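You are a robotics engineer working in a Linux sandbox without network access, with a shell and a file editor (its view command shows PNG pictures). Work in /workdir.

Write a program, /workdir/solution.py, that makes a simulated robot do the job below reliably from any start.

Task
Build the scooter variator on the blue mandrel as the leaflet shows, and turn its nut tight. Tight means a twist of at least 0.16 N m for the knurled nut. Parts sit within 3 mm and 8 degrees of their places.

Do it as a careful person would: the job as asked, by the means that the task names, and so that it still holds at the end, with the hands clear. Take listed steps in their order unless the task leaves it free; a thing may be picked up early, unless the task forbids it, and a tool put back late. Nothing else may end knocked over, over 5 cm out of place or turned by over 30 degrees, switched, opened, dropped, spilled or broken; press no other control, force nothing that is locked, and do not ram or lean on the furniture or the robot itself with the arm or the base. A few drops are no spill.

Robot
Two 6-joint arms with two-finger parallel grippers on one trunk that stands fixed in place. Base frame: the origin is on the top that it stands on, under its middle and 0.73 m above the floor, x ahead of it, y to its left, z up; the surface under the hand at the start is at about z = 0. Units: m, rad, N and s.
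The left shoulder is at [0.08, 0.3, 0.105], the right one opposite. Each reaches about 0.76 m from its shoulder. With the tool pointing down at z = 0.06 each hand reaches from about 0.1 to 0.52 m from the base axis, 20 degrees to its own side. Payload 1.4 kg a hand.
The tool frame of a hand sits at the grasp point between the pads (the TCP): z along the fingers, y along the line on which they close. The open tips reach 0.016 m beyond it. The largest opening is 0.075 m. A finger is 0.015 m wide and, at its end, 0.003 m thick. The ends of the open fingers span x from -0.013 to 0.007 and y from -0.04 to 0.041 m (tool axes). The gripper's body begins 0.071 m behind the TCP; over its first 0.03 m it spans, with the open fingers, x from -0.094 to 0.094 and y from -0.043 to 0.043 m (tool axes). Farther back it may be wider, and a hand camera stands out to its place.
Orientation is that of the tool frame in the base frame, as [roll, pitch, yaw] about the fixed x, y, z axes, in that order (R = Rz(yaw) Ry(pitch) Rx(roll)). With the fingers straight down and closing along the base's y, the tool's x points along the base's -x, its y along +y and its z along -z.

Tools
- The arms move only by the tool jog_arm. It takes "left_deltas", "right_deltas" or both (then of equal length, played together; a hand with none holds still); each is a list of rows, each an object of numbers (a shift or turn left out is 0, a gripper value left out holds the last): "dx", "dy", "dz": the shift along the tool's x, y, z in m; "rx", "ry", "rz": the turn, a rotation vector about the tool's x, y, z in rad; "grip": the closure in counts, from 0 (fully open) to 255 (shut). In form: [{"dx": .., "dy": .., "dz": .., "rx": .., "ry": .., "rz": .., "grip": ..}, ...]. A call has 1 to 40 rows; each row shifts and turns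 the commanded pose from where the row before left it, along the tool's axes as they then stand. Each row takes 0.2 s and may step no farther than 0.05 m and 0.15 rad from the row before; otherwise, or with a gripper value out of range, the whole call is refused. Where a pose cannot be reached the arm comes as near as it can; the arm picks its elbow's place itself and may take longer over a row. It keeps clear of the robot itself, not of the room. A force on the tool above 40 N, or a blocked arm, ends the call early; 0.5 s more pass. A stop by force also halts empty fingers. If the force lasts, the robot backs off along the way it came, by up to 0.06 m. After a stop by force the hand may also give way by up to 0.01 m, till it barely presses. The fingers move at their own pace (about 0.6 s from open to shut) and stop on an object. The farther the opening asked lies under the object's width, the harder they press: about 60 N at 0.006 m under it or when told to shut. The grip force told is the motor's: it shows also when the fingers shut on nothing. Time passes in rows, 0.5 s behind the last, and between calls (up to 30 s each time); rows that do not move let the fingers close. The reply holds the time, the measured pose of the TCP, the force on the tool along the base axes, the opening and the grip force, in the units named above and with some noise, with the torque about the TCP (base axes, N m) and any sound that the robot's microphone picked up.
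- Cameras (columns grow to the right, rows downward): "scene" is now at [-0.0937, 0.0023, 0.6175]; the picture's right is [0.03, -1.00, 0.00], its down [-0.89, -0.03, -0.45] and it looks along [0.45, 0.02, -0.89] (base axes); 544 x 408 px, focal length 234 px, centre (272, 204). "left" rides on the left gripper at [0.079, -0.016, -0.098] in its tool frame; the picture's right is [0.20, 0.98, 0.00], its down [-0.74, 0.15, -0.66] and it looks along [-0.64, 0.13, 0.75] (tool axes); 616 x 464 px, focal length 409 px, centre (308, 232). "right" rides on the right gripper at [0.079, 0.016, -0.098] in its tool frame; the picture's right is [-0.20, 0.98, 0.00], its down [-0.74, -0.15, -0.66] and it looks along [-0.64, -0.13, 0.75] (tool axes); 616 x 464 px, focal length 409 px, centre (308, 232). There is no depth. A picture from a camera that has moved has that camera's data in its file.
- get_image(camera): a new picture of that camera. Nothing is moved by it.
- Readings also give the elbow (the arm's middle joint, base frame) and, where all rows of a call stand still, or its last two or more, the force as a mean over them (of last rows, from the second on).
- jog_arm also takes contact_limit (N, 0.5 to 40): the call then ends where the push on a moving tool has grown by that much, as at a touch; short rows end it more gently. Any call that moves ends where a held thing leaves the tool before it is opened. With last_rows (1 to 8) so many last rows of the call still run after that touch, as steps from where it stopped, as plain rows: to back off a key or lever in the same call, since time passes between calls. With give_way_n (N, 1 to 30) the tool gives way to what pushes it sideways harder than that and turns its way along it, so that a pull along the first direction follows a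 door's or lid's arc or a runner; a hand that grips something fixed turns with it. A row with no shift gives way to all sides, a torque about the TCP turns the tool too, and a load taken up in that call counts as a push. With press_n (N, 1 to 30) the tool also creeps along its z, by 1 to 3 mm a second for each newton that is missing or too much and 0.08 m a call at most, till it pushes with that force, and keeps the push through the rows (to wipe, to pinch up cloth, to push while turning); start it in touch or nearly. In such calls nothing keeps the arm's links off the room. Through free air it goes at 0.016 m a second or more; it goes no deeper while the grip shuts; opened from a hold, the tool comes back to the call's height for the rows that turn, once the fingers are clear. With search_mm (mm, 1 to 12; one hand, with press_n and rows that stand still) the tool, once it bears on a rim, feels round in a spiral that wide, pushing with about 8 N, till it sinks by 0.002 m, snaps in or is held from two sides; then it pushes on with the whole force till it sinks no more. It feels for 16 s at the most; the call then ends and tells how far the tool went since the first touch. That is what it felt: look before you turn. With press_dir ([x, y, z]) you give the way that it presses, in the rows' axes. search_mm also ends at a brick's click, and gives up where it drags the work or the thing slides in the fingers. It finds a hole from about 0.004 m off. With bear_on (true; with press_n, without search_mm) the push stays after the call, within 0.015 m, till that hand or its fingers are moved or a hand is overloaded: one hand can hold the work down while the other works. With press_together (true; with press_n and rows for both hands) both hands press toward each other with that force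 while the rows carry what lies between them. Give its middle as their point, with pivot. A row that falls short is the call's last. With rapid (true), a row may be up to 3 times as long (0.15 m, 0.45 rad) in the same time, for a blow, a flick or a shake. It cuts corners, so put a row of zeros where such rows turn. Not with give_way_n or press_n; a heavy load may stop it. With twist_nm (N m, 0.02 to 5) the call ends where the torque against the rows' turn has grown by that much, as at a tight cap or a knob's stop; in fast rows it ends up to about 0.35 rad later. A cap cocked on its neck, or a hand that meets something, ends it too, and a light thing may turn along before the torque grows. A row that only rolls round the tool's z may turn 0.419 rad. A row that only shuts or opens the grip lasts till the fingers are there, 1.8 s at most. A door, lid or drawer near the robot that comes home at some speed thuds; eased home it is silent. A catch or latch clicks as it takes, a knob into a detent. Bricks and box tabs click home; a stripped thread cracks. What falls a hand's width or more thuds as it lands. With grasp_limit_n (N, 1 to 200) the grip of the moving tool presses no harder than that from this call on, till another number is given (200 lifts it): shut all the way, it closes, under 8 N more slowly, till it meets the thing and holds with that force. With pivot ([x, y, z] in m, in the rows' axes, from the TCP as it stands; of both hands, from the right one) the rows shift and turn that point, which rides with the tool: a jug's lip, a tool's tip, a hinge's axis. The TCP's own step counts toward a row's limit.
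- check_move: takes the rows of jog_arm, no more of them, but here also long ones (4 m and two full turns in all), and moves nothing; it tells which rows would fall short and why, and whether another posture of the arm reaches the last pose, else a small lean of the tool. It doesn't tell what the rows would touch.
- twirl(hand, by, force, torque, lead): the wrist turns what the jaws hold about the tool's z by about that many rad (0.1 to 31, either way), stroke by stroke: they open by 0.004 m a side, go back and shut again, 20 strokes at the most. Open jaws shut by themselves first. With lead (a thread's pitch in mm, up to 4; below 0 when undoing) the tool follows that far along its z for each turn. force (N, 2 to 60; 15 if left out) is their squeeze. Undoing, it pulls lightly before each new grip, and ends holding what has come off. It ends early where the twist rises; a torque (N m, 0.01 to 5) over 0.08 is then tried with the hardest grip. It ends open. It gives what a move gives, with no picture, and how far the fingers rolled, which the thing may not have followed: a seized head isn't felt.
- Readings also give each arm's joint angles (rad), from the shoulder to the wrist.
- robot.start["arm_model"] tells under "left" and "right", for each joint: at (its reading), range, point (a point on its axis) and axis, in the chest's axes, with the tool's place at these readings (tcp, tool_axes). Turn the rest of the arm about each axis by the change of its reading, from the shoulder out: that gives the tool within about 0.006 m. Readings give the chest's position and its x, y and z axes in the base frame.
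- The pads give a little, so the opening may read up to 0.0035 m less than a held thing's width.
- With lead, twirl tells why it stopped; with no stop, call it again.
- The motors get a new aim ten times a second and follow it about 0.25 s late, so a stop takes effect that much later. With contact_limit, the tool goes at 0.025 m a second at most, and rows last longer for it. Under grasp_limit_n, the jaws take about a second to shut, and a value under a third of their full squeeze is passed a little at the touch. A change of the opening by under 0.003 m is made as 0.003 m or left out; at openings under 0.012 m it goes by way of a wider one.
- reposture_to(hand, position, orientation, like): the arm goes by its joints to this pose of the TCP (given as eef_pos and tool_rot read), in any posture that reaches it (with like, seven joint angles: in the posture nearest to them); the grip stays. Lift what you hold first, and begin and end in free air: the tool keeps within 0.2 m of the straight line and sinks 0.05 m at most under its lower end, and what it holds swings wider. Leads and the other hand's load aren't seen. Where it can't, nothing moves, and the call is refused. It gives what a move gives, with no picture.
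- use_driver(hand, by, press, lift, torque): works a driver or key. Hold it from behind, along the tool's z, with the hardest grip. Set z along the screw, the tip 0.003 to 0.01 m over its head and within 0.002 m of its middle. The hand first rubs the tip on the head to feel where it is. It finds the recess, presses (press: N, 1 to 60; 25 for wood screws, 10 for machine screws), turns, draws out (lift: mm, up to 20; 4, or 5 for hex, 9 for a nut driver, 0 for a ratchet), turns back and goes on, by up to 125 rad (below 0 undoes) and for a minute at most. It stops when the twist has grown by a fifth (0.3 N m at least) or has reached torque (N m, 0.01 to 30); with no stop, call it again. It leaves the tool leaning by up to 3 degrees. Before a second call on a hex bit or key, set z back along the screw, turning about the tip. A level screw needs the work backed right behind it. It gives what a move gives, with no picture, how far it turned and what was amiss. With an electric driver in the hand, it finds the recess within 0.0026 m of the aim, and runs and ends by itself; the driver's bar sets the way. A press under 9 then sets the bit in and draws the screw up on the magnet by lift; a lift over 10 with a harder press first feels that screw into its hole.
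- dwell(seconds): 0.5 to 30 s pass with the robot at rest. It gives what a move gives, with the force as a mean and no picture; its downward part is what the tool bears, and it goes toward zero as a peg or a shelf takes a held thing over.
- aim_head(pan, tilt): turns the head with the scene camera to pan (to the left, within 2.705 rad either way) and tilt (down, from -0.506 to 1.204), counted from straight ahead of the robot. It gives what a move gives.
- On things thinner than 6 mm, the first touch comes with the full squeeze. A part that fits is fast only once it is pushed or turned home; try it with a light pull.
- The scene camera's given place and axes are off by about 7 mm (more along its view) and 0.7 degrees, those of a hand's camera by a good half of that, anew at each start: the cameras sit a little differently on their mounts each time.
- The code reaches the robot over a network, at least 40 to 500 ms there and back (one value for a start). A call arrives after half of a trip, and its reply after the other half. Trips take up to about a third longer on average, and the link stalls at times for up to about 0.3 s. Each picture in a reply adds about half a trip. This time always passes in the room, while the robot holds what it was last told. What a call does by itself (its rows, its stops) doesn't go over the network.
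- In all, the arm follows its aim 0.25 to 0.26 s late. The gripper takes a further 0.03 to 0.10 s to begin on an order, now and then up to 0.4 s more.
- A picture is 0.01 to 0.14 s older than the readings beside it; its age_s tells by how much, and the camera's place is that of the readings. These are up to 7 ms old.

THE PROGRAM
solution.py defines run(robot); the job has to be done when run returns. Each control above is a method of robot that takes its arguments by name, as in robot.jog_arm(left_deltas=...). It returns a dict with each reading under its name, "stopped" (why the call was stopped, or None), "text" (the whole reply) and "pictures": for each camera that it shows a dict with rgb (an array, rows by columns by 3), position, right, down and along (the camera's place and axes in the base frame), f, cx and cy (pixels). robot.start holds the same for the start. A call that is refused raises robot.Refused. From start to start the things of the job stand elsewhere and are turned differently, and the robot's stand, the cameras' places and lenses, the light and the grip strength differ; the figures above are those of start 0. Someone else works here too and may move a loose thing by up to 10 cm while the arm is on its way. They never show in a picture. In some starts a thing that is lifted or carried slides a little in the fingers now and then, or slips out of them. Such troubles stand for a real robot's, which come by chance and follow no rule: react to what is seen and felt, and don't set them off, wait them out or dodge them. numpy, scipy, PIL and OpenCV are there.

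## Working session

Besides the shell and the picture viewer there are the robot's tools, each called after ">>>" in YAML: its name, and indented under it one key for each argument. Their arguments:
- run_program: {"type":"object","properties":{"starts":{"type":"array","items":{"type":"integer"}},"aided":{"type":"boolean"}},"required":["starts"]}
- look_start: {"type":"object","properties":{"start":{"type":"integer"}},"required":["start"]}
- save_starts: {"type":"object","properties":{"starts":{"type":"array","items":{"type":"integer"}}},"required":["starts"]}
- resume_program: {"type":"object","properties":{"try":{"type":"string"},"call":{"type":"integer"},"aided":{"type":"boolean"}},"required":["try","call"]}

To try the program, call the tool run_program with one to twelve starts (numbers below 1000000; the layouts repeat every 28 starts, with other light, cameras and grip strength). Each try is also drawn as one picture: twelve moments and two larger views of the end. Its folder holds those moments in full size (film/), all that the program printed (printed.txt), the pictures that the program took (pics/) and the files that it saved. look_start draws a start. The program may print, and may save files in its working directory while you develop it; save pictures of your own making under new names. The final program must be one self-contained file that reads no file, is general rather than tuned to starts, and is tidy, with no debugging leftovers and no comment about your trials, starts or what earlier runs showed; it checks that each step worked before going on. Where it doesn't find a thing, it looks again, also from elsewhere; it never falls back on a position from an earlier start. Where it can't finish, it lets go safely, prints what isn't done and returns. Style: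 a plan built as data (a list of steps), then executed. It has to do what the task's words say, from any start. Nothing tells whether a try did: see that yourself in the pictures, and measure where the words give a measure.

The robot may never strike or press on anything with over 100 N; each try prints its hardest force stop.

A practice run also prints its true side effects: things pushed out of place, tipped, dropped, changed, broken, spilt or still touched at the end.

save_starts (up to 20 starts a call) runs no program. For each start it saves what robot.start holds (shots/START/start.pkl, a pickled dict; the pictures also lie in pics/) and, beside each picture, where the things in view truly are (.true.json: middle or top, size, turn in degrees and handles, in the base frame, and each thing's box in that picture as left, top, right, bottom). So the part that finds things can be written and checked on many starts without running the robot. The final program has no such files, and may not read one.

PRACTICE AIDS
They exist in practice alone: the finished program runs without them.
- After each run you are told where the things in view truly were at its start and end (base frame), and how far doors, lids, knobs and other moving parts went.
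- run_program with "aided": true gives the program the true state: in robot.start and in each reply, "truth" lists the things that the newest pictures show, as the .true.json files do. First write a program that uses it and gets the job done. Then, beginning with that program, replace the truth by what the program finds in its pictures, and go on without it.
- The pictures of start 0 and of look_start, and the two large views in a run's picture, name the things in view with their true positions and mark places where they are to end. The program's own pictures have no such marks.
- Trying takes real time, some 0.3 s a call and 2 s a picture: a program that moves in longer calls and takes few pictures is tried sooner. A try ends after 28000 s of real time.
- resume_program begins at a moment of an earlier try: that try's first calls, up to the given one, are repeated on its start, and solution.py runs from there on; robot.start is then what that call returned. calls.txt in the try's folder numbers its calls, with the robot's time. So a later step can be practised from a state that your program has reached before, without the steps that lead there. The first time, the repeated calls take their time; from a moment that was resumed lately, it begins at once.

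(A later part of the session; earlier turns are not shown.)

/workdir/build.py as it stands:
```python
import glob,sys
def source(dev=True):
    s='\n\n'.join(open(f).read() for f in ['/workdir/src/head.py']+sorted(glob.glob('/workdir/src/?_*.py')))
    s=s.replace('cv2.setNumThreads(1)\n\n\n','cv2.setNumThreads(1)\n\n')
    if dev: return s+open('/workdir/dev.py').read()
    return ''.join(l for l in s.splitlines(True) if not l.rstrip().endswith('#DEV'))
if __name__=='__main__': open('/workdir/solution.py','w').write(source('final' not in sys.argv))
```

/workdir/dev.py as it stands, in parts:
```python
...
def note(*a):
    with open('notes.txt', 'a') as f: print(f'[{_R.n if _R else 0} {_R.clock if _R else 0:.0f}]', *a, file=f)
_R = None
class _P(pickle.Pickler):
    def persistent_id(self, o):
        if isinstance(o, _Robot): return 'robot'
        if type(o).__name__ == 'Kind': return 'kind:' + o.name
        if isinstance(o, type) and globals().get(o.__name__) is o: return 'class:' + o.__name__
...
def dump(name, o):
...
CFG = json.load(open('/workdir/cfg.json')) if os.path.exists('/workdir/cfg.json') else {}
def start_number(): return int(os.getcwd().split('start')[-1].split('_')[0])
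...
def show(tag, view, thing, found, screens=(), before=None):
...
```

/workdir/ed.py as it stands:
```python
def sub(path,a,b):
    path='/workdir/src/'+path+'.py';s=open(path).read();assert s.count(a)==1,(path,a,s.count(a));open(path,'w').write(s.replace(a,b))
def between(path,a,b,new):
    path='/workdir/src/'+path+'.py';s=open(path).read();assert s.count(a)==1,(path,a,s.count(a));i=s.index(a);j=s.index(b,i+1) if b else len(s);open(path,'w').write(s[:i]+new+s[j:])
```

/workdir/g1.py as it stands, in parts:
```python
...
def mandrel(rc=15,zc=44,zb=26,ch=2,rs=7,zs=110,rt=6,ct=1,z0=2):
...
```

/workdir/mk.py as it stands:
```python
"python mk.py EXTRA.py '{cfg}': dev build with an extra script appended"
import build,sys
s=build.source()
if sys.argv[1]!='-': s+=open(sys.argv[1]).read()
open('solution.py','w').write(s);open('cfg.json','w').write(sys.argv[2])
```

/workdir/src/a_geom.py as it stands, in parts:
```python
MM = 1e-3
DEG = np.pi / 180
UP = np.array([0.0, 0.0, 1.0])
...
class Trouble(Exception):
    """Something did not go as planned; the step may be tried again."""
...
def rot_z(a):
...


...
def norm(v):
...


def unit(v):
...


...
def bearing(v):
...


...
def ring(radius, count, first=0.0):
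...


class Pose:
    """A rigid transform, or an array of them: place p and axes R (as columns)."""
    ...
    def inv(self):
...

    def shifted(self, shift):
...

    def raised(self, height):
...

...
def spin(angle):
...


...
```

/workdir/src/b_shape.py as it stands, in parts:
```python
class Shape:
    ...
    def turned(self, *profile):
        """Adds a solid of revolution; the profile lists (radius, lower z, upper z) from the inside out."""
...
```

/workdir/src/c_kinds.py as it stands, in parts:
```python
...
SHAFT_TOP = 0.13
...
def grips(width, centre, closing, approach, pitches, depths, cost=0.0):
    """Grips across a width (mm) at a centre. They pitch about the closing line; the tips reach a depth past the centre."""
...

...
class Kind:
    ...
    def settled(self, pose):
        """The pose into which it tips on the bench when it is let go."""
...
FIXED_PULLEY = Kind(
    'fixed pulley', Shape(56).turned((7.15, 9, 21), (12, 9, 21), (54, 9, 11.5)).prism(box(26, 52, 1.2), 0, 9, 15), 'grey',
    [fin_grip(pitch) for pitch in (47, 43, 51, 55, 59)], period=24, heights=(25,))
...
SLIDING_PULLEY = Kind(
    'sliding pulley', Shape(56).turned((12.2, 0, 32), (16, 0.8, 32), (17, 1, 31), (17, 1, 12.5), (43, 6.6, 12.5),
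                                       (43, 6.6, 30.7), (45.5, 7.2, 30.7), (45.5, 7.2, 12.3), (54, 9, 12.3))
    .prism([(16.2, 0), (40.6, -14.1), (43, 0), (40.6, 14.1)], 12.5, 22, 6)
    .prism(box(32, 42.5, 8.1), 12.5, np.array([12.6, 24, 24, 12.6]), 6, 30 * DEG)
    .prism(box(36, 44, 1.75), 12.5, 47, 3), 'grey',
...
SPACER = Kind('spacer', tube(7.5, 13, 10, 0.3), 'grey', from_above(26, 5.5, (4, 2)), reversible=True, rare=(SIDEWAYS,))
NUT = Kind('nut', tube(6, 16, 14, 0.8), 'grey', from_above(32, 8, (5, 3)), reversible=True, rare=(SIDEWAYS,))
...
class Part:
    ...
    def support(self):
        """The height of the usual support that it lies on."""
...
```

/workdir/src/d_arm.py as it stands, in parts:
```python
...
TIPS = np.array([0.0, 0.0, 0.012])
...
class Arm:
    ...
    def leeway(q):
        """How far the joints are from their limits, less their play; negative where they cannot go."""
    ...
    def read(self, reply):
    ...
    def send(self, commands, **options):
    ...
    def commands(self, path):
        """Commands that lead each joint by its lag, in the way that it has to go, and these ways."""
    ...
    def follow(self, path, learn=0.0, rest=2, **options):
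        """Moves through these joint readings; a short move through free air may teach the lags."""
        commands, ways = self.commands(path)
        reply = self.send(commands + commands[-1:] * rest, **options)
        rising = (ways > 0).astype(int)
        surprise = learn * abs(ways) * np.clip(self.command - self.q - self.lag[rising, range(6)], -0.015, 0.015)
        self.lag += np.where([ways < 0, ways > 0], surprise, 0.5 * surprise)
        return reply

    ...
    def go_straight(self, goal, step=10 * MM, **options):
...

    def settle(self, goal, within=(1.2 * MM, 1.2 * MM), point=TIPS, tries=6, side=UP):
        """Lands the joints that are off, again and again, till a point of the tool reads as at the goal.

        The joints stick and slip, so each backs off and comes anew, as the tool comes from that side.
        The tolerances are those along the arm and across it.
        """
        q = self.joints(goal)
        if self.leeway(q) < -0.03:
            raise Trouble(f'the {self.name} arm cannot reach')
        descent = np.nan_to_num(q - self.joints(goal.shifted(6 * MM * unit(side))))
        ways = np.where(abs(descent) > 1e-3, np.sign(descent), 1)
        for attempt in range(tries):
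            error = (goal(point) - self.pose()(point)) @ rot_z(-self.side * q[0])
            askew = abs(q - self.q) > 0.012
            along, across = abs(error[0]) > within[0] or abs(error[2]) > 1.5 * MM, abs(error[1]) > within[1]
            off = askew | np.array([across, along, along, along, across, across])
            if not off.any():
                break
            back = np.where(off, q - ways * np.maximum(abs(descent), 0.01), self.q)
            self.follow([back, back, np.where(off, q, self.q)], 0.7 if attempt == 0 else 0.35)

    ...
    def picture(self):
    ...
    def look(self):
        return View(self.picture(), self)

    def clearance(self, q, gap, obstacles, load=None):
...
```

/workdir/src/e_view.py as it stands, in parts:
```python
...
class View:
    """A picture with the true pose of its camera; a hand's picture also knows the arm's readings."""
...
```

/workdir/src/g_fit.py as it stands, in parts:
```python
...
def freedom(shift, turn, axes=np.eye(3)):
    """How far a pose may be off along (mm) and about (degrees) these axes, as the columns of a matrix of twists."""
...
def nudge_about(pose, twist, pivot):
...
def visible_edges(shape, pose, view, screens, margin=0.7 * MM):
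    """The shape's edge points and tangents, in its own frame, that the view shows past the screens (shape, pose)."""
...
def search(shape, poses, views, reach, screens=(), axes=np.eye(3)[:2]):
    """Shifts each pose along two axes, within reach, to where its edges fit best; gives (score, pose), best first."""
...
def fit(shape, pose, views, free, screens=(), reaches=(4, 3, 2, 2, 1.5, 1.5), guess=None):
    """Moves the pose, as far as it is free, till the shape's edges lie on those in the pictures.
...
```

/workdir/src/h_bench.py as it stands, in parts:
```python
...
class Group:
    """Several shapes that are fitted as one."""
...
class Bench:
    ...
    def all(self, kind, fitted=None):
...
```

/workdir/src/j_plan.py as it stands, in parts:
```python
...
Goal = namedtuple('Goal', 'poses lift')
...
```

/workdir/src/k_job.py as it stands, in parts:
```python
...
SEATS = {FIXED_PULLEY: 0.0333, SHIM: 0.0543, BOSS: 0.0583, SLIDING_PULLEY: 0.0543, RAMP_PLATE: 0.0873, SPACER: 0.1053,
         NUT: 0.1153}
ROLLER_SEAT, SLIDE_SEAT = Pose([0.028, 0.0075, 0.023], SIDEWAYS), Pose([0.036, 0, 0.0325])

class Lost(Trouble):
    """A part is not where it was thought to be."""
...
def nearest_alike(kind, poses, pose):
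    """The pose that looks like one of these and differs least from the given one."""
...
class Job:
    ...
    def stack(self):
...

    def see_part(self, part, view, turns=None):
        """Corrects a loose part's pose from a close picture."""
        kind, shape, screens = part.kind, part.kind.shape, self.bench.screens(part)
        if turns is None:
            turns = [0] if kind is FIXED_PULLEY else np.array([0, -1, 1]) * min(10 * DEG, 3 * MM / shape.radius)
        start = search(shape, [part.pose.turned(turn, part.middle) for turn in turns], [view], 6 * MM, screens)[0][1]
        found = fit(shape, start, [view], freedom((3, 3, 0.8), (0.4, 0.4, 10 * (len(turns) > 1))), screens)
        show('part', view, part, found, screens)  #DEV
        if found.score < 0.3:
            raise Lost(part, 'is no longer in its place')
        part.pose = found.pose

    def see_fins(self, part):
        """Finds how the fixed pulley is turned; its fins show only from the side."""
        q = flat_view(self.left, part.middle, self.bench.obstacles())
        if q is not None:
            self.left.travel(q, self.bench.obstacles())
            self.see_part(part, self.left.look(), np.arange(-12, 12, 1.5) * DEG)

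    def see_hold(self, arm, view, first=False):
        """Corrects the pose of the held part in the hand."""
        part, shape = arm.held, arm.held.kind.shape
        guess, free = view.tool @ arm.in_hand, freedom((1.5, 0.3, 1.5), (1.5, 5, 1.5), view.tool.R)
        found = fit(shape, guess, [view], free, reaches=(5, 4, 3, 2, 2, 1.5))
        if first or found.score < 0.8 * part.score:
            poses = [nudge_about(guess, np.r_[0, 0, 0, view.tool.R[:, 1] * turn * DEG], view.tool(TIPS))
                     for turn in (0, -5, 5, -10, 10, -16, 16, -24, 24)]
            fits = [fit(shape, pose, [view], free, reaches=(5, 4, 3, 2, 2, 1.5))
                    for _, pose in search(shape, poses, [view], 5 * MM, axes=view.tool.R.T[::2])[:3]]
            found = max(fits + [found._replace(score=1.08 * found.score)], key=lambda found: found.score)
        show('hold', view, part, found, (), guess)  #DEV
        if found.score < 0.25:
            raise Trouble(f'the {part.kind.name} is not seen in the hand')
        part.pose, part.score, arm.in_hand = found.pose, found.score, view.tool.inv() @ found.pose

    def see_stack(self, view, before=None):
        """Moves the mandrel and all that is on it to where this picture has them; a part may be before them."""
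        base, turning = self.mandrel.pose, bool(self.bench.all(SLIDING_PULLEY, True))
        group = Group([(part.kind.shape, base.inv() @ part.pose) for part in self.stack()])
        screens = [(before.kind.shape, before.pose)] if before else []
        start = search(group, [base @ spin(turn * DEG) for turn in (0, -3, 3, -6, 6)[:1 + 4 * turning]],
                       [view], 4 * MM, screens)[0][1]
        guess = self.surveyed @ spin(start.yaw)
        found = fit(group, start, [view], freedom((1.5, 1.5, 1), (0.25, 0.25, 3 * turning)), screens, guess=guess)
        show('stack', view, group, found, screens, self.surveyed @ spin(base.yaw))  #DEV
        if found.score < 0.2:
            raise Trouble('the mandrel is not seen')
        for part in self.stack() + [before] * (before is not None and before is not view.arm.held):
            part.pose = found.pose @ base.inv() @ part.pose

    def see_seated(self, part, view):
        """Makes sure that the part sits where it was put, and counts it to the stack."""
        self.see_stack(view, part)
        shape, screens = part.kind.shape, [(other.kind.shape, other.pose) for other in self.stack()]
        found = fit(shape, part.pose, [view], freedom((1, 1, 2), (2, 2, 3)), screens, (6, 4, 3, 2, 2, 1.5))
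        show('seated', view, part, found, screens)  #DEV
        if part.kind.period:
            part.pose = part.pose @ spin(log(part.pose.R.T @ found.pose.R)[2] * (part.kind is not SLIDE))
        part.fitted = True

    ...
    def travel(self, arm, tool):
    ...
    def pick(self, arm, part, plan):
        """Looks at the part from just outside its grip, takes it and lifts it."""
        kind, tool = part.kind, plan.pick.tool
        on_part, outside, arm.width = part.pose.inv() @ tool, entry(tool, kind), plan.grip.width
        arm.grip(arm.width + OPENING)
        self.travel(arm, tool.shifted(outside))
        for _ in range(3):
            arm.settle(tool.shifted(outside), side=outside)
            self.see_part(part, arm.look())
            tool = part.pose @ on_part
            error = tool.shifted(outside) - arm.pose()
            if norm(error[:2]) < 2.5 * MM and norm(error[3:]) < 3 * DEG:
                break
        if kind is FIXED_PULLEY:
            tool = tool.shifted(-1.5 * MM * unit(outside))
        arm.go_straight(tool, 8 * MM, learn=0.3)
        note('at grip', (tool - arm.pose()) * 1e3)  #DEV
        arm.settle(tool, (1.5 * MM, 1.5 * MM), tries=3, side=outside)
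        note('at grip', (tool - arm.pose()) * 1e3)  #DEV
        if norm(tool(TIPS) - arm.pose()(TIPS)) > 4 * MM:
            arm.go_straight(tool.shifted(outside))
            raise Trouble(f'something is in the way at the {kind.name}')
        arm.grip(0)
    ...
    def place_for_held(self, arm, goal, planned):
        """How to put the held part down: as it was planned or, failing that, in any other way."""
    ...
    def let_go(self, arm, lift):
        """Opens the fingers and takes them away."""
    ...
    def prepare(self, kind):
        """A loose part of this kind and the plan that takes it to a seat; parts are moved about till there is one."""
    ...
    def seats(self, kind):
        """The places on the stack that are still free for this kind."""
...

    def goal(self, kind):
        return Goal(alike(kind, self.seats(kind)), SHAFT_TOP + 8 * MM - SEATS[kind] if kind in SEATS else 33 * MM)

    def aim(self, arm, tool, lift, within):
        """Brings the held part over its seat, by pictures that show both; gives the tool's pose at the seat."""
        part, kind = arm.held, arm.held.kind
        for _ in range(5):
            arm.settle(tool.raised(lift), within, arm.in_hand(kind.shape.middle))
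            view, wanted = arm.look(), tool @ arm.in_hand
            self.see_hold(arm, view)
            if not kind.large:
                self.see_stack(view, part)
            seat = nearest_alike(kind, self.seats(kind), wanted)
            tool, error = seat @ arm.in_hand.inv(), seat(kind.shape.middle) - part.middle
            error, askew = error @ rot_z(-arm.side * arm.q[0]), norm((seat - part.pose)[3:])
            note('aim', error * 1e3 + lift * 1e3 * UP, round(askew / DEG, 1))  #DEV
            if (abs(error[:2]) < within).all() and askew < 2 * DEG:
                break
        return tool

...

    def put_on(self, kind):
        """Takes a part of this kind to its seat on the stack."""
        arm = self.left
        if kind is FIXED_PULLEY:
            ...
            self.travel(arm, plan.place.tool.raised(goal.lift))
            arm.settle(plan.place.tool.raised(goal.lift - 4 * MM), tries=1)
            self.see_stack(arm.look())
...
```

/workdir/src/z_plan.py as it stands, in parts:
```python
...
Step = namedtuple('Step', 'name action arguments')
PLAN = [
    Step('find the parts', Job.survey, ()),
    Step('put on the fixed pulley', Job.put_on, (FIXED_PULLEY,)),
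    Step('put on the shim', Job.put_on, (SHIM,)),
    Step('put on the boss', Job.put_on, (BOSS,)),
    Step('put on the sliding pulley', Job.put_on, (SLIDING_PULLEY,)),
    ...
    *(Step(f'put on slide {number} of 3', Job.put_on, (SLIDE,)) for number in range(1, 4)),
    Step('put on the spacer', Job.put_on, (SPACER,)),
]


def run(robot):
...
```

View /workdir/v/m.png

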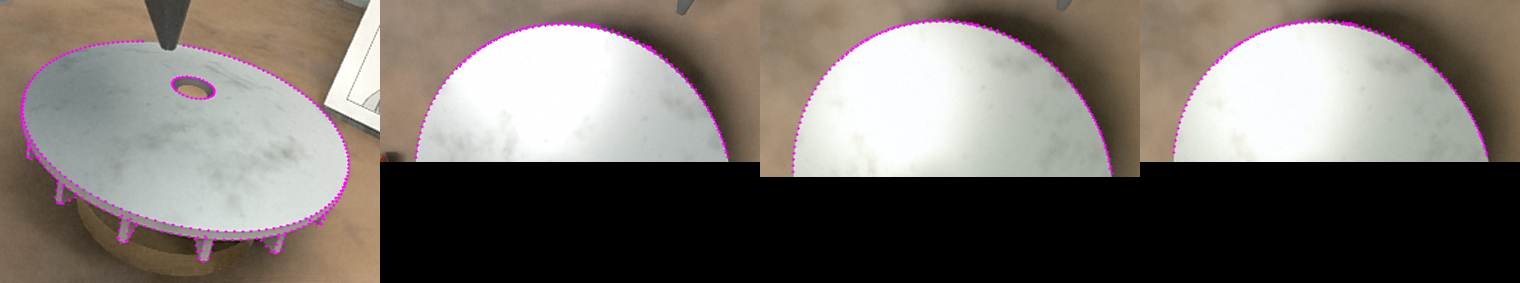

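```bash
cd /workdir && python - <<'E'
from ed import *
sub('d_arm',"        return View(self.picture(), self)\n","""        view = View(self.picture(), self)
        joints('look', self, view.q)  #DEV
        self.q = view.q
        return view
""")
sub('d_arm',"""        commands, ways = self.commands(path)
        reply = self.send(commands + commands[-1:] * rest, **options)
""","""        commands, ways = self.commands(path)
        before = self.q, self.command, self.lag.copy()  #DEV
        reply = self.send(commands + commands[-1:] * rest, **options)
        joints(sys._getframe(1).f_code.co_name, self, before, path, commands, ways, learn)  #DEV
""")
sub('d_arm',"tries=6, side=UP):","tries=6, side=UP, anew=False):")
sub('d_arm',"askew = abs(q - self.q) > 0.012","askew = (abs(q - self.q) > 0.012) | (anew and attempt == 0)")
between('k_job',"    def see_part(","    def see_fins(",'''    def see_part(self, part, view, turns=None):
        """Corrects a loose part's pose from a close picture."""
        kind, shape, screens = part.kind, part.kind.shape, self.bench.screens(part)
        level = kind.settled(part.pose).raised(part.support())
        if turns is None:
            round_on_top = kind is FIXED_PULLEY or not kind.period and abs(level.R[2, 2]) > 0.5
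            turns = np.array([0] if round_on_top else [0, -1, 1]) * min(10 * DEG, 3 * MM / shape.radius)
        start = search(shape, [level.turned(turn, part.middle) for turn in turns], [view], 6 * MM, screens)[0][1]
        found = fit(shape, start, [view], freedom((3, 3, 1.2), (0.5, 0.5, 10 * (len(turns) > 1))), screens)
        show('part', view, part, found, screens)  #DEV
        if found.score < 0.3:
            raise Lost(part, 'is no longer in its place')
        part.pose = found.pose

''')
between('k_job',"    def see_hold(","    def see_seated(",'''    def see_hold(self, arm, view, first=False):
        """Corrects the pose of the held part in the hand, where the picture shows enough of it."""
        part, shape, screens = arm.held, arm.held.kind.shape, self.bench.screens(arm.held)
        part.pose = guess = view.tool @ arm.in_hand
        if len(visible_edges(shape, guess, view, screens)[0]) < 0.6 * len(visible_edges(shape, guess, view, ())[0]):
            return
        swings = part.kind.period or abs(arm.in_hand.R[1, 2]) < 0.7
        free = freedom((1.5, 0.3, 1.5), (1.5, 5 * bool(swings), 1.5), view.tool.R)
        found = fit(shape, guess, [view], free, screens, (5, 4, 3, 2, 2, 1.5))
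        if first or found.score < 0.8 * part.score:
            poses = [nudge_about(guess, np.r_[0, 0, 0, view.tool.R[:, 1] * turn * DEG], view.tool(TIPS))
                     for turn in ((0, -5, 5, -10, 10, -16, 16, -24, 24) if swings else (0,))]
            for _, pose in search(shape, poses, [view], 5 * MM, screens, view.tool.R.T[::2])[:3]:
                other = fit(shape, pose, [view], free, screens, (5, 4, 3, 2, 2, 1.5))
                found = other if other.score > 1.1 * found.score else found
        show('hold', view, part, found, screens, guess)  #DEV
        if found.score > 0.3:
            part.pose, part.score, arm.in_hand = found.pose, found.score, view.tool.inv() @ found.pose

    def see_stack(self, view, before=None):
        """Moves the mandrel and all that is on it to where this picture has them; a part may be before them."""
        base, turning = self.mandrel.pose, bool(self.bench.all(SLIDING_PULLEY, True))
        group = Group([(part.kind.shape, base.inv() @ part.pose) for part in self.stack()])
        screens = [(before.kind.shape, before.pose)] if before else []
        start = search(group, [base @ spin(turn * DEG) for turn in (0, -3, 3, -6, 6)[:1 + 4 * turning]],
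                       [view], 5 * MM, screens)[0][1]
        guess = self.surveyed @ spin(start.yaw)
        found = fit(group, start, [view], freedom((2, 2, 1.5), (0.6, 0.6, 3 * turning)), screens, guess=guess)
        show('stack', view, group, found, screens, self.surveyed @ spin(base.yaw))  #DEV
        if found.score < 0.25:
            raise Trouble('the mandrel is not seen')
        self.surveyed = self.surveyed.shifted(0.3 * (found.pose(group.middle) - guess(group.middle)) * [1, 1, 0])
        for part in self.stack() + [before] * (before is not None and before is not view.arm.held):
            part.pose = found.pose @ base.inv() @ part.pose

''')
sub('k_job',"""        for _ in range(3):
            arm.settle(tool.shifted(outside), side=outside)""","""        for attempt in range(3):
            arm.settle(tool.shifted(outside), side=outside, anew=attempt == 0)""")
sub('k_job',"tool = tool.shifted(-1.5 * MM * unit(outside))","tool = tool @ Pose([2 * MM, 0, 0])")
sub('k_job',"arm.settle(plan.place.tool.raised(goal.lift - 4 * MM), tries=1)","arm.settle(plan.place.tool.raised(goal.lift - 4 * MM), tries=1, anew=True)")
between('k_job',"    def aim(","    def put_on(",'''    def above(self, tool, height):
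        return tool.shifted(height * self.mandrel.pose.R[:, 2])

    def aim(self, arm, tool, lift, within):
        """Brings the held part over its seat, by pictures that show both; gives the tool's pose at the seat."""
        part, kind = arm.held, arm.held.kind
        for attempt in range(5):
            arm.settle(self.above(tool, lift), within, arm.in_hand(kind.shape.middle), anew=attempt == 0)
            view, wanted = arm.look(), tool @ arm.in_hand
            self.see_hold(arm, view)
            if not kind.large:
                self.see_stack(view, part)
            seat = nearest_alike(kind, self.seats(kind), wanted)
            tool, error = seat @ arm.in_hand.inv(), self.above(seat, lift)(kind.shape.middle) - part.middle
            error, askew = error @ rot_z(-arm.side * arm.q[0]), norm((seat - part.pose)[3:])
            note('aim', error * 1e3, round(askew / DEG, 1))  #DEV
            if (abs(error[:2]) < within).all() and askew < 2 * DEG:
                break
        return tool

    def lower(self, arm, tool, heights):
        """Lowers the tool through these heights, feeling round where it is held up; gives the height that it gets to."""
        for height in heights:
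            arm.go_straight(self.above(tool, height), 5 * MM)
            for radius in (1.0, 2.0, 3.0, 4.0, 0):
                short = (arm.pose().p - tool.p)[2] - height
                note('lower', round(height * 1e3), (arm.pose() - self.above(tool, height)) * 1e3, _R.last['left_contact_force'])  #DEV
                if short < 3 * MM or not radius:
                    break
                if CFG.get('peek'): self.see_hold(arm, arm.look())  #DEV
                press = self.above(tool, max(height - 2 * MM, height + short - 7 * MM))
                arm.follow([arm.joints(press.shifted([*xy, 0])) for xy in [*ring(radius * MM, 10), (0, 0)]])
            if short >= 3 * MM:
                break
            tool = tool.shifted((arm.pose().p - self.above(tool, height).p) * [0.5, 0.5, 0])
        return (arm.pose().p - tool.p)[2]

    def thread(self, arm, place, lift):
        """Lowers the held ring down the shaft."""
        kind = arm.held.kind
        top = SHAFT_TOP - SEATS[kind] - (9 * MM if kind is FIXED_PULLEY else 0)
        tool = self.aim(arm, place.tool, top + 5 * MM, (0.9 * MM, 0.8 * MM))
        height = self.lower(arm, tool, [*np.arange(top - 7 * MM, place.spare + 3 * MM, -10 * MM), place.spare])
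        if height > place.spare + 4 * MM:
            arm.look()  #DEV
            raise Trouble(f'the {kind.name} does not go down the shaft')
        return tool

    def nest(self, arm, place, lift):
        """Lowers the held roller into its pocket, or the held slide onto its post."""
        tool = place.tool
        for _ in range(5):
            tool = self.aim(arm, tool, 18 * MM, (0.8 * MM, 0.6 * MM))
            arm.go_straight(self.above(tool, place.spare), 4 * MM)
            note('nest', round(place.spare * 1e3), (arm.pose() - self.above(tool, place.spare)) * 1e3)  #DEV
            if CFG.get('peek'): self.see_hold(arm, arm.look())  #DEV
            if (arm.pose().p - tool.p)[2] < place.spare + 2.5 * MM:
                return tool
            arm.go_straight(self.above(tool, 22 * MM), 6 * MM)
        raise Trouble(f'the {arm.held.kind.name} does not go into its place')

''')
open('src/k_job.py','a').write('''
    # ------------------------------------------------ the nut

    def stroke(self, tool, turn):
        """The joint readings, as far as the arm has them, that take the tool round the shaft (clockwise if turn > 0)."""
        base = self.mandrel.pose
        angles = np.linspace(0, turn, int(abs(turn) / 0.12) + 2)[1:]
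        path = self.left.joints(Pose.stack([base @ spin(-a) @ base.inv() @ tool.raised(-a * THREAD_LEAD) for a in angles]))
        return list(path[:np.argmax(np.r_[self.left.leeway(path), -1] < 0.06)])

    def turning_grip(self):
        """The tool's pose on the seated nut from which it can be turned best."""
        seat = self.mandrel.pose @ Pose(SEATS[NUT] * UP, rot_z(bearing(self.surveyed.p - self.left.base) - self.mandrel.pose.yaw))
        options = [(seat @ spin(angle * DEG) @ grip.tool, angle * DEG, grip.cost) for grip in NUT.grips[:12:2]
                   for angle in range(70, 19, -10)]

        def worth(option):
            tool, angle, cost = option
            return min(len(self.stroke(tool.raised(lift), angle + 70 * DEG)) for lift in (0, 20 * MM)) - 5 * cost

        return max(options, key=worth)[0]

    def start_nut(self):
        """Sets the nut on the thread and turns it in by a stroke."""
        arm, goal = self.left, self.goal(NUT)
        part, plan = self.prepare(NUT)
        self.pick(arm, part, plan)
        place = self.place_for_held(arm, goal, plan.place.tool @ plan.grip.tool.inv())
        self.travel(arm, place.tool.raised(goal.lift + 4 * MM))
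        tool = self.aim(arm, place.tool, SHAFT_TOP + 5 * MM - SEATS[NUT], (0.8 * MM, 0.7 * MM))
        height = self.lower(arm, tool, [10 * MM])
        arm.follow(self.stroke(self.above(tool, height - 5 * MM), 100 * DEG))
        note('first stroke', (arm.pose().p - tool.p) * 1e3, _R.last['left_contact_force'], _R.last['left_ft_torque'])  #DEV
        here = arm.pose()
        arm.go_straight(here.raised(7 * MM), 3 * MM)
        note('pull', (arm.pose().p - here.p) * 1e3, _R.last['left_contact_force'])  #DEV
        arm.go_straight(here.raised(-2 * MM), 3 * MM)
        part.pose = self.above(tool @ arm.in_hand, height)
        self.let_go(arm, 20 * MM)
        self.see_nut(arm.look())

    def see_nut(self, view):
        """How high over its seat the nut is on the shaft."""
        nut, = self.bench.all(NUT)
        self.see_stack(view, nut)
        seat = self.seats(NUT)[0]
        screens = [(part.kind.shape, part.pose) for part in self.stack()]
        start = search(NUT.shape, [self.above(seat, height * MM) for height in range(-2, 18, 2)], [view], 0.6 * MM, screens)[0][1]
        found = fit(NUT.shape, start, [view], freedom((0.3, 0.3, 3), (1, 1, 0)), screens)
        show('nut', view, nut, found, screens, seat)  #DEV
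        if found.score < 0.25:
            raise Lost(nut, 'is not on the shaft')
        nut.pose = found.pose
        return (found.pose.p - seat.p)[2]

    def tighten(self):
        arm = self.left
        arm.grip(NUT.grips[0].width + 16 * MM)
        height = (self.bench.all(NUT)[0].pose.p - self.seats(NUT)[0].p)[2]
        self.travel(arm, self.above(self.turning_grip(), height + 20 * MM))
        for count in range(CFG.get('strokes', 40)):
            if count % 3 == 0:
                height = self.see_nut(arm.look())
                grip = self.turning_grip()
            tool = self.above(grip, height)
            arm.settle(tool, (1.5 * MM, 1.5 * MM), tries=2) if count else arm.go_straight(tool)
            arm.grip(0, grasp_limit_n=CFG.get('squeeze', 15))
            path = self.stroke(tool, 140 * DEG)
            try:
                reply = arm.follow(path, twist_nm=0.3)
            except Trouble as trouble:
                note(trouble, _R.last['text'])  #DEV
                reply = _R.last  #DEV
            note('stroke', count, len(path), round(arm.gap * 1e3, 1), (arm.pose() - arm.pose(path[-1])) * 1e3, reply['left_contact_force'], reply['left_ft_torque'], reply['left_grasp_force'])  #DEV
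            arm.grip(NUT.grips[0].width + 16 * MM)
            done = int(np.argmin([abs(q - arm.q).max() for q in path]))
            arm.follow(path[:done][::-1] + [arm.joints(tool)])
''')
sub('k_job',"ROLLER_SEAT, SLIDE_SEAT =","THREAD_LEAD = 1.5 * MM / (2 * np.pi)\nROLLER_SEAT, SLIDE_SEAT =")
sub('k_job',"""    def goal(self, kind):
""","""    def goal(self, kind):
        if kind is NUT:
            seat = self.seats(NUT)[0]
            seat = seat @ spin(bearing(seat.p - self.left.base) + 35 * DEG - seat.yaw)
            return Goal(Pose.stack([seat]), SHAFT_TOP + 8 * MM - SEATS[NUT])
""")
sub('z_plan',"(SPACER,)),\n","(SPACER,)),\n    Step('start the nut', Job.start_nut, ()),\n    Step('turn the nut tight', Job.tighten, ()),\n")
s=open('dev.py').read()
s=s.replace("_R = None\n","""_R = None
def joints(tag, arm, *a):
    if _R:
        with open('joints.pkl', 'ab') as f: pickle.dump((tag, _R.n, arm.name, arm.q, arm.command, bool(arm.held) and arm.held.kind.name, *a), f)
""",1)
open('dev.py','w').write(s)
E
cat > x2.py <<'E'

if start_number() in (13,0): PLAN=[PLAN[0]]+PLAN[-2:]
E
python mk.py x2.py '{"cache":1,"views":1,"peek":1,"strokes":30}'
```

```text
(no output)
```

>>> run_program:
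  starts: [2,5,9,17,22,11,13]
  aided: true

```text
start 2: the program ran to its end; ended at 109 s after 73 calls; force stops 0; side effects: var fan is still touched; picture: runs/013_start2/film.png
truly, at the start (base frame, m): blue mandrel middle [0.325, 0.345, 0.065], turned -90.0 degrees; finned fixed pulley middle [0.422, 0.502, 0.036], turned -90.0 degrees; sliding pulley middle [0.129, 0.553, 0.024], turned 116.0 degrees; orange roller middle [0.315, 0.246, 0.01], turned 178.0 degrees; orange roller middle [0.176, 0.202, 0.01], turned 170.0 degrees; orange roller middle [0.41, 0.407, 0.01], turned 93.0 degrees; orange roller middle [0.149, 0.246, 0.01], turned 169.0 degrees; orange roller middle [0.444, 0.339, 0.01], turned 51.0 degrees; orange roller middle [0.532, 0.04, 0.01], turned -15.0 degrees; gold ramp plate middle [0.456, 0.237, 0.009], turned 82.0 degrees; white slide middle [0.172, 0.168, 0.009], turned -68.0 degrees; white slide middle [0.378, 0.143, 0.009], turned -144.0 degrees; dark spacer middle [0.351, 0.206, 0.005], turned -153.0 degrees; knurled nut middle [0.369, 0.076, 0.007], turned 66.0 degrees; silver cylinder head middle [0.425, -0.465, 0.017], turned -90.0 degrees; dome nut middle [0.225, -0.262, 0.013], turned -90.0 degrees
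truly, at the end (base frame, m): blue mandrel middle [0.325, 0.345, 0.065], turned -90.0 degrees; finned fixed pulley middle [0.328, 0.348, 0.132], turned 0.0 degrees; brass shim middle [0.219, 0.41, 0.017], turned -84.0 degrees; sliding pulley middle [0.129, 0.553, 0.024], turned 116.0 degrees; orange roller middle [0.315, 0.246, 0.01], turned 178.0 degrees; orange roller middle [0.176, 0.202, 0.01], turned 170.0 degrees; orange roller middle [0.149, 0.246, 0.01], turned 169.0 degrees; orange roller middle [0.532, 0.04, 0.01], turned -15.0 degrees; gold ramp plate middle [0.456, 0.237, 0.009], turned 82.0 degrees; white slide middle [0.172, 0.168, 0.009], turned -68.0 degrees; knurled nut middle [0.369, 0.076, 0.007], turned 66.0 degrees; shim rest middle [0.219, 0.41, 0.008], turned -84.0 degrees; roller rack middle [0.25, 0.16, 0.005], turned -90.0 degrees; variator leaflet middle [0.628, 0.279, 0.133], turned -91.0 degrees; green base gasket middle [0.23, -0.023, 0.018], turned -90.0 degrees; dome nut middle [0.225, -0.262, 0.013], turned -90.0 degrees
put on the fixed pulley: the fixed pulley does not go down the shaft

start 5: the program ran to its end; ended at 73 s after 48 calls; force stops 0; side effects: none; picture: runs/013_start5/film.png
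truly, at the start (base frame, m): blue mandrel middle [0.325, 0.095, 0.065], turned -90.0 degrees; finned fixed pulley middle [0.454, 0.262, 0.036], turned -96.0 degrees; brass shim middle [0.207, 0.127, 0.017], turned -102.0 degrees; steel boss middle [0.216, 0.036, 0.017], turned -10.0 degrees; sliding pulley middle [0.204, 0.329, 0.024], turned 19.0 degrees; orange roller middle [0.256, 0.232, 0.01], turned -88.0 degrees; orange roller middle [0.13, -0.096, 0.01], turned -128.0 degrees; orange roller middle [0.149, 0.2, 0.01], turned 17.0 degrees; orange roller middle [0.48, 0.057, 0.01], turned 50.0 degrees; orange roller middle [0.31, -0.155, 0.01], turned 105.0 degrees; orange roller middle [0.475, -0.107, 0.01], turned -61.0 degrees; gold ramp plate middle [0.344, -0.053, 0.009], turned -178.0 degrees; white slide middle [0.085, -0.057, 0.009], turned -148.0 degrees; white slide middle [0.49, -0.171, 0.009], turned -131.0 degrees; white slide middle [0.518, -0.24, 0.009], turned -30.0 degrees; dark spacer middle [0.479, 0.158, 0.005], turned -122.0 degrees
truly, at the end (base frame, m): blue mandrel middle [0.325, 0.095, 0.065], turned -90.0 degrees; finned fixed pulley middle [0.421, 0.045, 0.014], turned -148.0 degrees; brass shim middle [0.207, 0.127, 0.017], turned -102.0 degrees; steel boss middle [0.216, 0.036, 0.017], turned -10.0 degrees; sliding pulley middle [0.204, 0.329, 0.024], turned 19.0 degrees; orange roller middle [0.256, 0.232, 0.01], turned -88.0 degrees; orange roller middle [0.13, -0.096, 0.01], turned -128.0 degrees; orange roller middle [0.149, 0.2, 0.01], turned 17.0 degrees; orange roller middle [0.491, 0.07, 0.01], turned -119.0 degrees; orange roller middle [0.31, -0.155, 0.01], turned 105.0 degrees; orange roller middle [0.475,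 -0.107, 0.01], turned -61.0 degrees; gold ramp plate middle [0.344, -0.053, 0.009], turned -178.0 degrees; white slide middle [0.085, -0.057, 0.009], turned -148.0 degrees; white slide middle [0.49, -0.171, 0.009], turned -131.0 degrees; white slide middle [0.518, -0.24, 0.009], turned -30.0 degrees; dark spacer middle [0.479, 0.158, 0.005], turned -122.0 degrees
put on the fixed pulley: the left arm stopped: stopped in row 5 (left hand): the held thing left the tool; the commanded pose is now the measured one

start 9: the program ran to its end; ended at 227 s after 131 calls; force stops 0; side effects: none; picture: runs/013_start9/film.png
truly, at the start (base frame, m): blue mandrel middle [0.348, 0.136, 0.065], turned -117.0 degrees; finned fixed pulley middle [0.371, 0.317, 0.036], turned -77.0 degrees; steel boss middle [0.395, -0.021, 0.017], turned -108.0 degrees; sliding pulley middle [0.208, 0.426, 0.024], turned -1.0 degrees; orange roller middle [0.145, 0.302, 0.01], turned 126.0 degrees; orange roller middle [0.297, 0.01, 0.008], turned 39.0 degrees; orange roller middle [0.241, 0.15, 0.01], turned -24.0 degrees; orange roller middle [0.2, 0.118, 0.01], turned 158.0 degrees; orange roller middle [0.172, -0.035, 0.01], turned -92.0 degrees; orange roller middle [0.17, 0.199, 0.01], turned 116.0 degrees; gold ramp plate middle [0.429, -0.119, 0.009], turned 107.0 degrees; white slide middle [0.157, 0.06, 0.009], turned 84.0 degrees; white slide middle [0.115, -0.047, 0.009], turned 135.0 degrees; dark spacer middle [0.115, 0.147, 0.005], turned 71.0 degrees; knurled nut middle [0.481, 0.14, 0.007], turned 62.0 degrees; black finned cylinder middle [0.4, -0.251, 0.034], turned -90.0 degrees
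truly, at the end (base frame, m): blue mandrel middle [0.348, 0.136, 0.065], turned -117.0 degrees; finned fixed pulley middle [0.349, 0.136, 0.044], turned -84.0 degrees; steel boss middle [0.413, 0.049, 0.012], turned -64.0 degrees; sliding pulley middle [0.207, 0.425, 0.024], turned -4.0 degrees; orange roller middle [0.145, 0.302, 0.01], turned 126.0 degrees; orange roller middle [0.297, 0.01, 0.008], turned 39.0 degrees; orange roller middle [0.241, 0.15, 0.01], turned -24.0 degrees; orange roller middle [0.2, 0.118, 0.01], turned 158.0 degrees; orange roller middle [0.172, -0.035, 0.01], turned -92.0 degrees; orange roller middle [0.17, 0.199, 0.01], turned 116.0 degrees; gold ramp plate middle [0.429, -0.119, 0.009], turned 107.0 degrees; white slide middle [0.157, 0.06, 0.009], turned 84.0 degrees; white slide middle [0.115, -0.047, 0.009], turned 135.0 degrees; dark spacer middle [0.115, 0.147, 0.005], turned 71.0 degrees; knurled nut middle [0.481, 0.14, 0.007], turned 62.0 degrees; roller rack middle [0.247, -0.066, 0.005], turned -92.0 degrees
put on the boss: the left arm stopped: stopped in row 6 (left hand): the held thing left the tool; the commanded pose is now the measured one

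start 17: the program ran to its end; ended at 821 s after 482 calls; force stops 0; side effects: none; picture: runs/013_start17/film.png
truly, at the start (base frame, m): blue mandrel middle [0.352, 0.129, 0.065], turned -101.0 degrees; finned fixed pulley middle [0.43, 0.287, 0.036], turned -101.0 degrees; brass shim middle [0.24, 0.216, 0.017], turned -99.0 degrees; steel boss middle [0.447, 0.073, 0.017], turned 157.0 degrees; sliding pulley middle [0.166, 0.389, 0.024], turned 91.0 degrees; orange roller middle [0.213, 0.087, 0.01], turned 112.0 degrees; orange roller middle [0.421, -0.12, 0.01], turned 83.0 degrees; orange roller middle [0.511, -0.16, 0.01], turned -101.0 degrees; orange roller middle [0.311, -0.008, 0.01], turned 99.0 degrees; orange roller middle [0.325, 0.322, 0.01], turned -107.0 degrees; orange roller middle [0.38, -0.142, 0.01], turned 20.0 degrees; gold ramp plate middle [0.404, -0.015, 0.009], turned -85.0 degrees; white slide middle [0.302, -0.21, 0.009], turned 7.0 degrees; white slide middle [0.49, 0.134, 0.009], turned -130.0 degrees; white slide middle [0.443, 0.128, 0.009], turned -51.0 degrees; dark spacer middle [0.165, 0.205, 0.005], turned 89.0 degrees
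truly, at the end (base frame, m): blue mandrel middle [0.352, 0.129, 0.065], turned -101.0 degrees; finned fixed pulley middle [0.352, 0.129, 0.044], turned -22.0 degrees; steel boss middle [0.352, 0.13, 0.075], turned 120.0 degrees; sliding pulley middle [0.352, 0.13, 0.078], turned -61.0 degrees; orange roller middle [0.366, 0.106, 0.077], turned 119.0 degrees; orange roller middle [0.366, 0.154, 0.077], turned -121.0 degrees; orange roller middle [0.511, -0.16, 0.01], turned -101.0 degrees; orange roller middle [0.379, 0.129, 0.077], turned 178.0 degrees; orange roller middle [0.338, 0.154, 0.077], turned 119.0 degrees; orange roller middle [0.338, 0.107, 0.077], turned -121.0 degrees; gold ramp plate middle [0.404, -0.015, 0.009], turned -85.0 degrees; white slide middle [0.302, -0.21, 0.009], turned 7.0 degrees; white slide middle [0.49, 0.134, 0.009], turned -130.0 degrees; white slide middle [0.443, 0.128, 0.009], turned -51.0 degrees; dark spacer middle [0.165, 0.205, 0.005], turned 89.0 degrees; knurled nut middle [0.404, 0.406, 0.007], turned -41.0 degrees
put in roller 5 of 6: the mandrel is not seen

start 22: the program ran to its end; ended at 535 s after 393 calls; force stops 0; side effects: none; picture: runs/013_start22/film.png
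truly, at the start (base frame, m): blue mandrel middle [0.348, 0.022, 0.065], turned -91.0 degrees; finned fixed pulley middle [0.442, 0.202, 0.036], turned -87.0 degrees; brass shim middle [0.191, 0.105, 0.017], turned -97.0 degrees; steel boss middle [0.391, 0.316, 0.017], turned 109.0 degrees; sliding pulley middle [0.191, 0.243, 0.024], turned -156.0 degrees; orange roller middle [0.134, 0.016, 0.01], turned 24.0 degrees; orange roller middle [0.245, 0.0, 0.01], turned 70.0 degrees; orange roller middle [0.114, -0.163, 0.01], turned 66.0 degrees; orange roller middle [0.182, -0.214, 0.01], turned -111.0 degrees; orange roller middle [0.555, -0.287, 0.01], turned 120.0 degrees; orange roller middle [0.283, 0.142, 0.01], turned 84.0 degrees; gold ramp plate middle [0.42, -0.104, 0.009], turned -110.0 degrees; white slide middle [0.398, -0.186, 0.009], turned 130.0 degrees; white slide middle [0.459, -0.198, 0.009], turned -124.0 degrees; white slide middle [0.167, -0.165, 0.009], turned 152.0 degrees; dark spacer middle [0.513, -0.17, 0.005], turned 162.0 degrees
truly, at the end (base frame, m): blue mandrel middle [0.348, 0.022, 0.065], turned -91.0 degrees; sliding pulley middle [0.348, 0.023, 0.078], turned -134.0 degrees; orange roller middle [0.356, -0.003, 0.077], turned 106.0 degrees; orange roller middle [0.114, -0.163, 0.01], turned 66.0 degrees; orange roller middle [0.182, -0.214, 0.01], turned -111.0 degrees; orange roller middle [0.555, -0.287, 0.01], turned 120.0 degrees; gold ramp plate middle [0.42, -0.104, 0.009], turned -110.0 degrees; white slide middle [0.398, -0.186, 0.009], turned 130.0 degrees; white slide middle [0.459, -0.198, 0.009], turned -124.0 degrees; white slide middle [0.167, -0.165, 0.009], turned 152.0 degrees; dark spacer middle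 [0.513, -0.17, 0.005], turned 162.0 degrees; roller rack middle [0.25, -0.14, 0.005], turned -90.0 degrees; green base gasket middle [0.23, -0.323, 0.018], turned -90.0 degrees; gasket rest middle [0.23, -0.375, 0.009], turned -90.0 degrees; shim rest middle [0.191, 0.105, 0.008], turned -97.0 degrees; dome nut middle [0.225, -0.515, 0.013], turned -90.0 degrees
put in roller 4 of 6: the roller is no longer in its place

start 11: the program ran to its end; ended at 206 s after 137 calls; force stops 0; side effects: var shim is still touched; picture: runs/013_start11/film.png
truly, at the start (base frame, m): blue mandrel middle [0.325, 0.447, 0.065], turned -88.0 degrees; finned fixed pulley middle [0.407, 0.653, 0.036], turned -61.0 degrees; brass shim middle [0.196, 0.428, 0.017], turned -81.0 degrees; steel boss middle [0.142, 0.529, 0.017], turned 84.0 degrees; sliding pulley middle [0.164, 0.659, 0.024], turned -54.0 degrees; orange roller middle [0.312, 0.159, 0.008], turned 75.0 degrees; orange roller middle [0.428, 0.212, 0.01], turned 166.0 degrees; orange roller middle [0.24, 0.336, 0.01], turned 58.0 degrees; orange roller middle [0.463, 0.271, 0.01], turned 63.0 degrees; gold ramp plate middle [0.357, 0.297, 0.009], turned -107.0 degrees; white slide middle [0.397, 0.152, 0.009], turned -12.0 degrees; dark spacer middle [0.148, 0.196, 0.005], turned -167.0 degrees; knurled nut middle [0.441, 0.545, 0.007], turned 96.0 degrees; silver cylinder head middle [0.425, -0.365, 0.017], turned -90.0 degrees; black reed valve middle [0.315, -0.39, 0.028], turned -90.0 degrees; reed valve rest middle [0.315, -0.39, 0.015], turned -90.0 degrees
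truly, at the end (base frame, m): blue mandrel middle [0.325, 0.448, 0.065], turned -88.0 degrees; finned fixed pulley middle [0.326, 0.447, 0.044], turned 52.0 degrees; brass shim middle [0.33, 0.445, 0.132], turned -49.0 degrees; steel boss middle [0.142, 0.529, 0.017], turned 84.0 degrees; sliding pulley middle [0.164, 0.659, 0.024], turned -54.0 degrees; orange roller middle [0.312, 0.159, 0.008], turned 75.0 degrees; orange roller middle [0.428, 0.212, 0.01], turned 166.0 degrees; orange roller middle [0.489, 0.512, 0.01], turned 98.0 degrees; orange roller middle [0.24, 0.336, 0.01], turned 58.0 degrees; orange roller middle [0.463, 0.271, 0.01], turned 63.0 degrees; gold ramp plate middle [0.357, 0.297, 0.009], turned -107.0 degrees; white slide middle [0.397, 0.152, 0.009], turned -12.0 degrees; dark spacer middle [0.148, 0.196, 0.005], turned -167.0 degrees; knurled nut middle [0.441, 0.545, 0.007], turned 96.0 degrees; shim rest middle [0.195, 0.429, 0.008], turned -80.0 degrees; pulley rest middle [0.408, 0.653, 0.022], turned -60.0 degrees
put on the shim: the shim does not go down the shaft

start 13: the program ran to its end; ended at 594 s after 210 calls; force stops 0; side effects: none; picture: runs/013_start13/film.png
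truly, at the start (base frame, m): blue mandrel middle [0.339, 0.133, 0.065], turned -86.0 degrees; finned fixed pulley middle [0.364, 0.316, 0.036], turned -81.0 degrees; brass shim middle [0.186, 0.183, 0.017], turned -115.0 degrees; steel boss middle [0.102, 0.129, 0.017], turned 68.0 degrees; sliding pulley middle [0.198, 0.375, 0.024], turned -35.0 degrees; orange roller middle [0.371, -0.009, 0.01], turned 70.0 degrees; orange roller middle [0.316, -0.098, 0.01], turned -140.0 degrees; orange roller middle [0.155, 0.012, 0.01], turned -145.0 degrees; orange roller middle [0.497, -0.102, 0.01], turned 25.0 degrees; orange roller middle [0.19, 0.127, 0.01], turned -104.0 degrees; orange roller middle [0.21, 0.079, 0.01], turned -51.0 degrees; gold ramp plate middle [0.463, 0.113, 0.009], turned 176.0 degrees; white slide middle [0.127, -0.092, 0.009], turned -1.0 degrees; white slide middle [0.362, -0.058, 0.009], turned 180.0 degrees; white slide middle [0.405, -0.084, 0.009], turned -56.0 degrees; dark spacer middle [0.416, -0.039, 0.005], turned -54.0 degrees
truly, at the end (base frame, m): blue mandrel middle [0.338, 0.134, 0.065], turned -91.0 degrees; finned fixed pulley middle [0.364, 0.316, 0.036], turned -81.0 degrees; brass shim middle [0.186, 0.183, 0.017], turned -115.0 degrees; steel boss middle [0.102, 0.129, 0.017], turned 68.0 degrees; sliding pulley middle [0.198, 0.375, 0.024], turned -35.0 degrees; orange roller middle [0.371, -0.009, 0.01], turned 70.0 degrees; orange roller middle [0.316, -0.098, 0.01], turned -140.0 degrees; orange roller middle [0.155, 0.012, 0.01], turned -145.0 degrees; orange roller middle [0.497, -0.102, 0.01], turned 25.0 degrees; orange roller middle [0.19, 0.127, 0.01], turned -104.0 degrees; orange roller middle [0.21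, 0.079, 0.01], turned -51.0 degrees; gold ramp plate middle [0.463, 0.113, 0.009], turned 176.0 degrees; white slide middle [0.127, -0.092, 0.009], turned -1.0 degrees; white slide middle [0.362, -0.058, 0.009], turned 180.0 degrees; white slide middle [0.405, -0.084, 0.009], turned -56.0 degrees; dark spacer middle [0.416, -0.039, 0.005], turned -54.0 degrees
```

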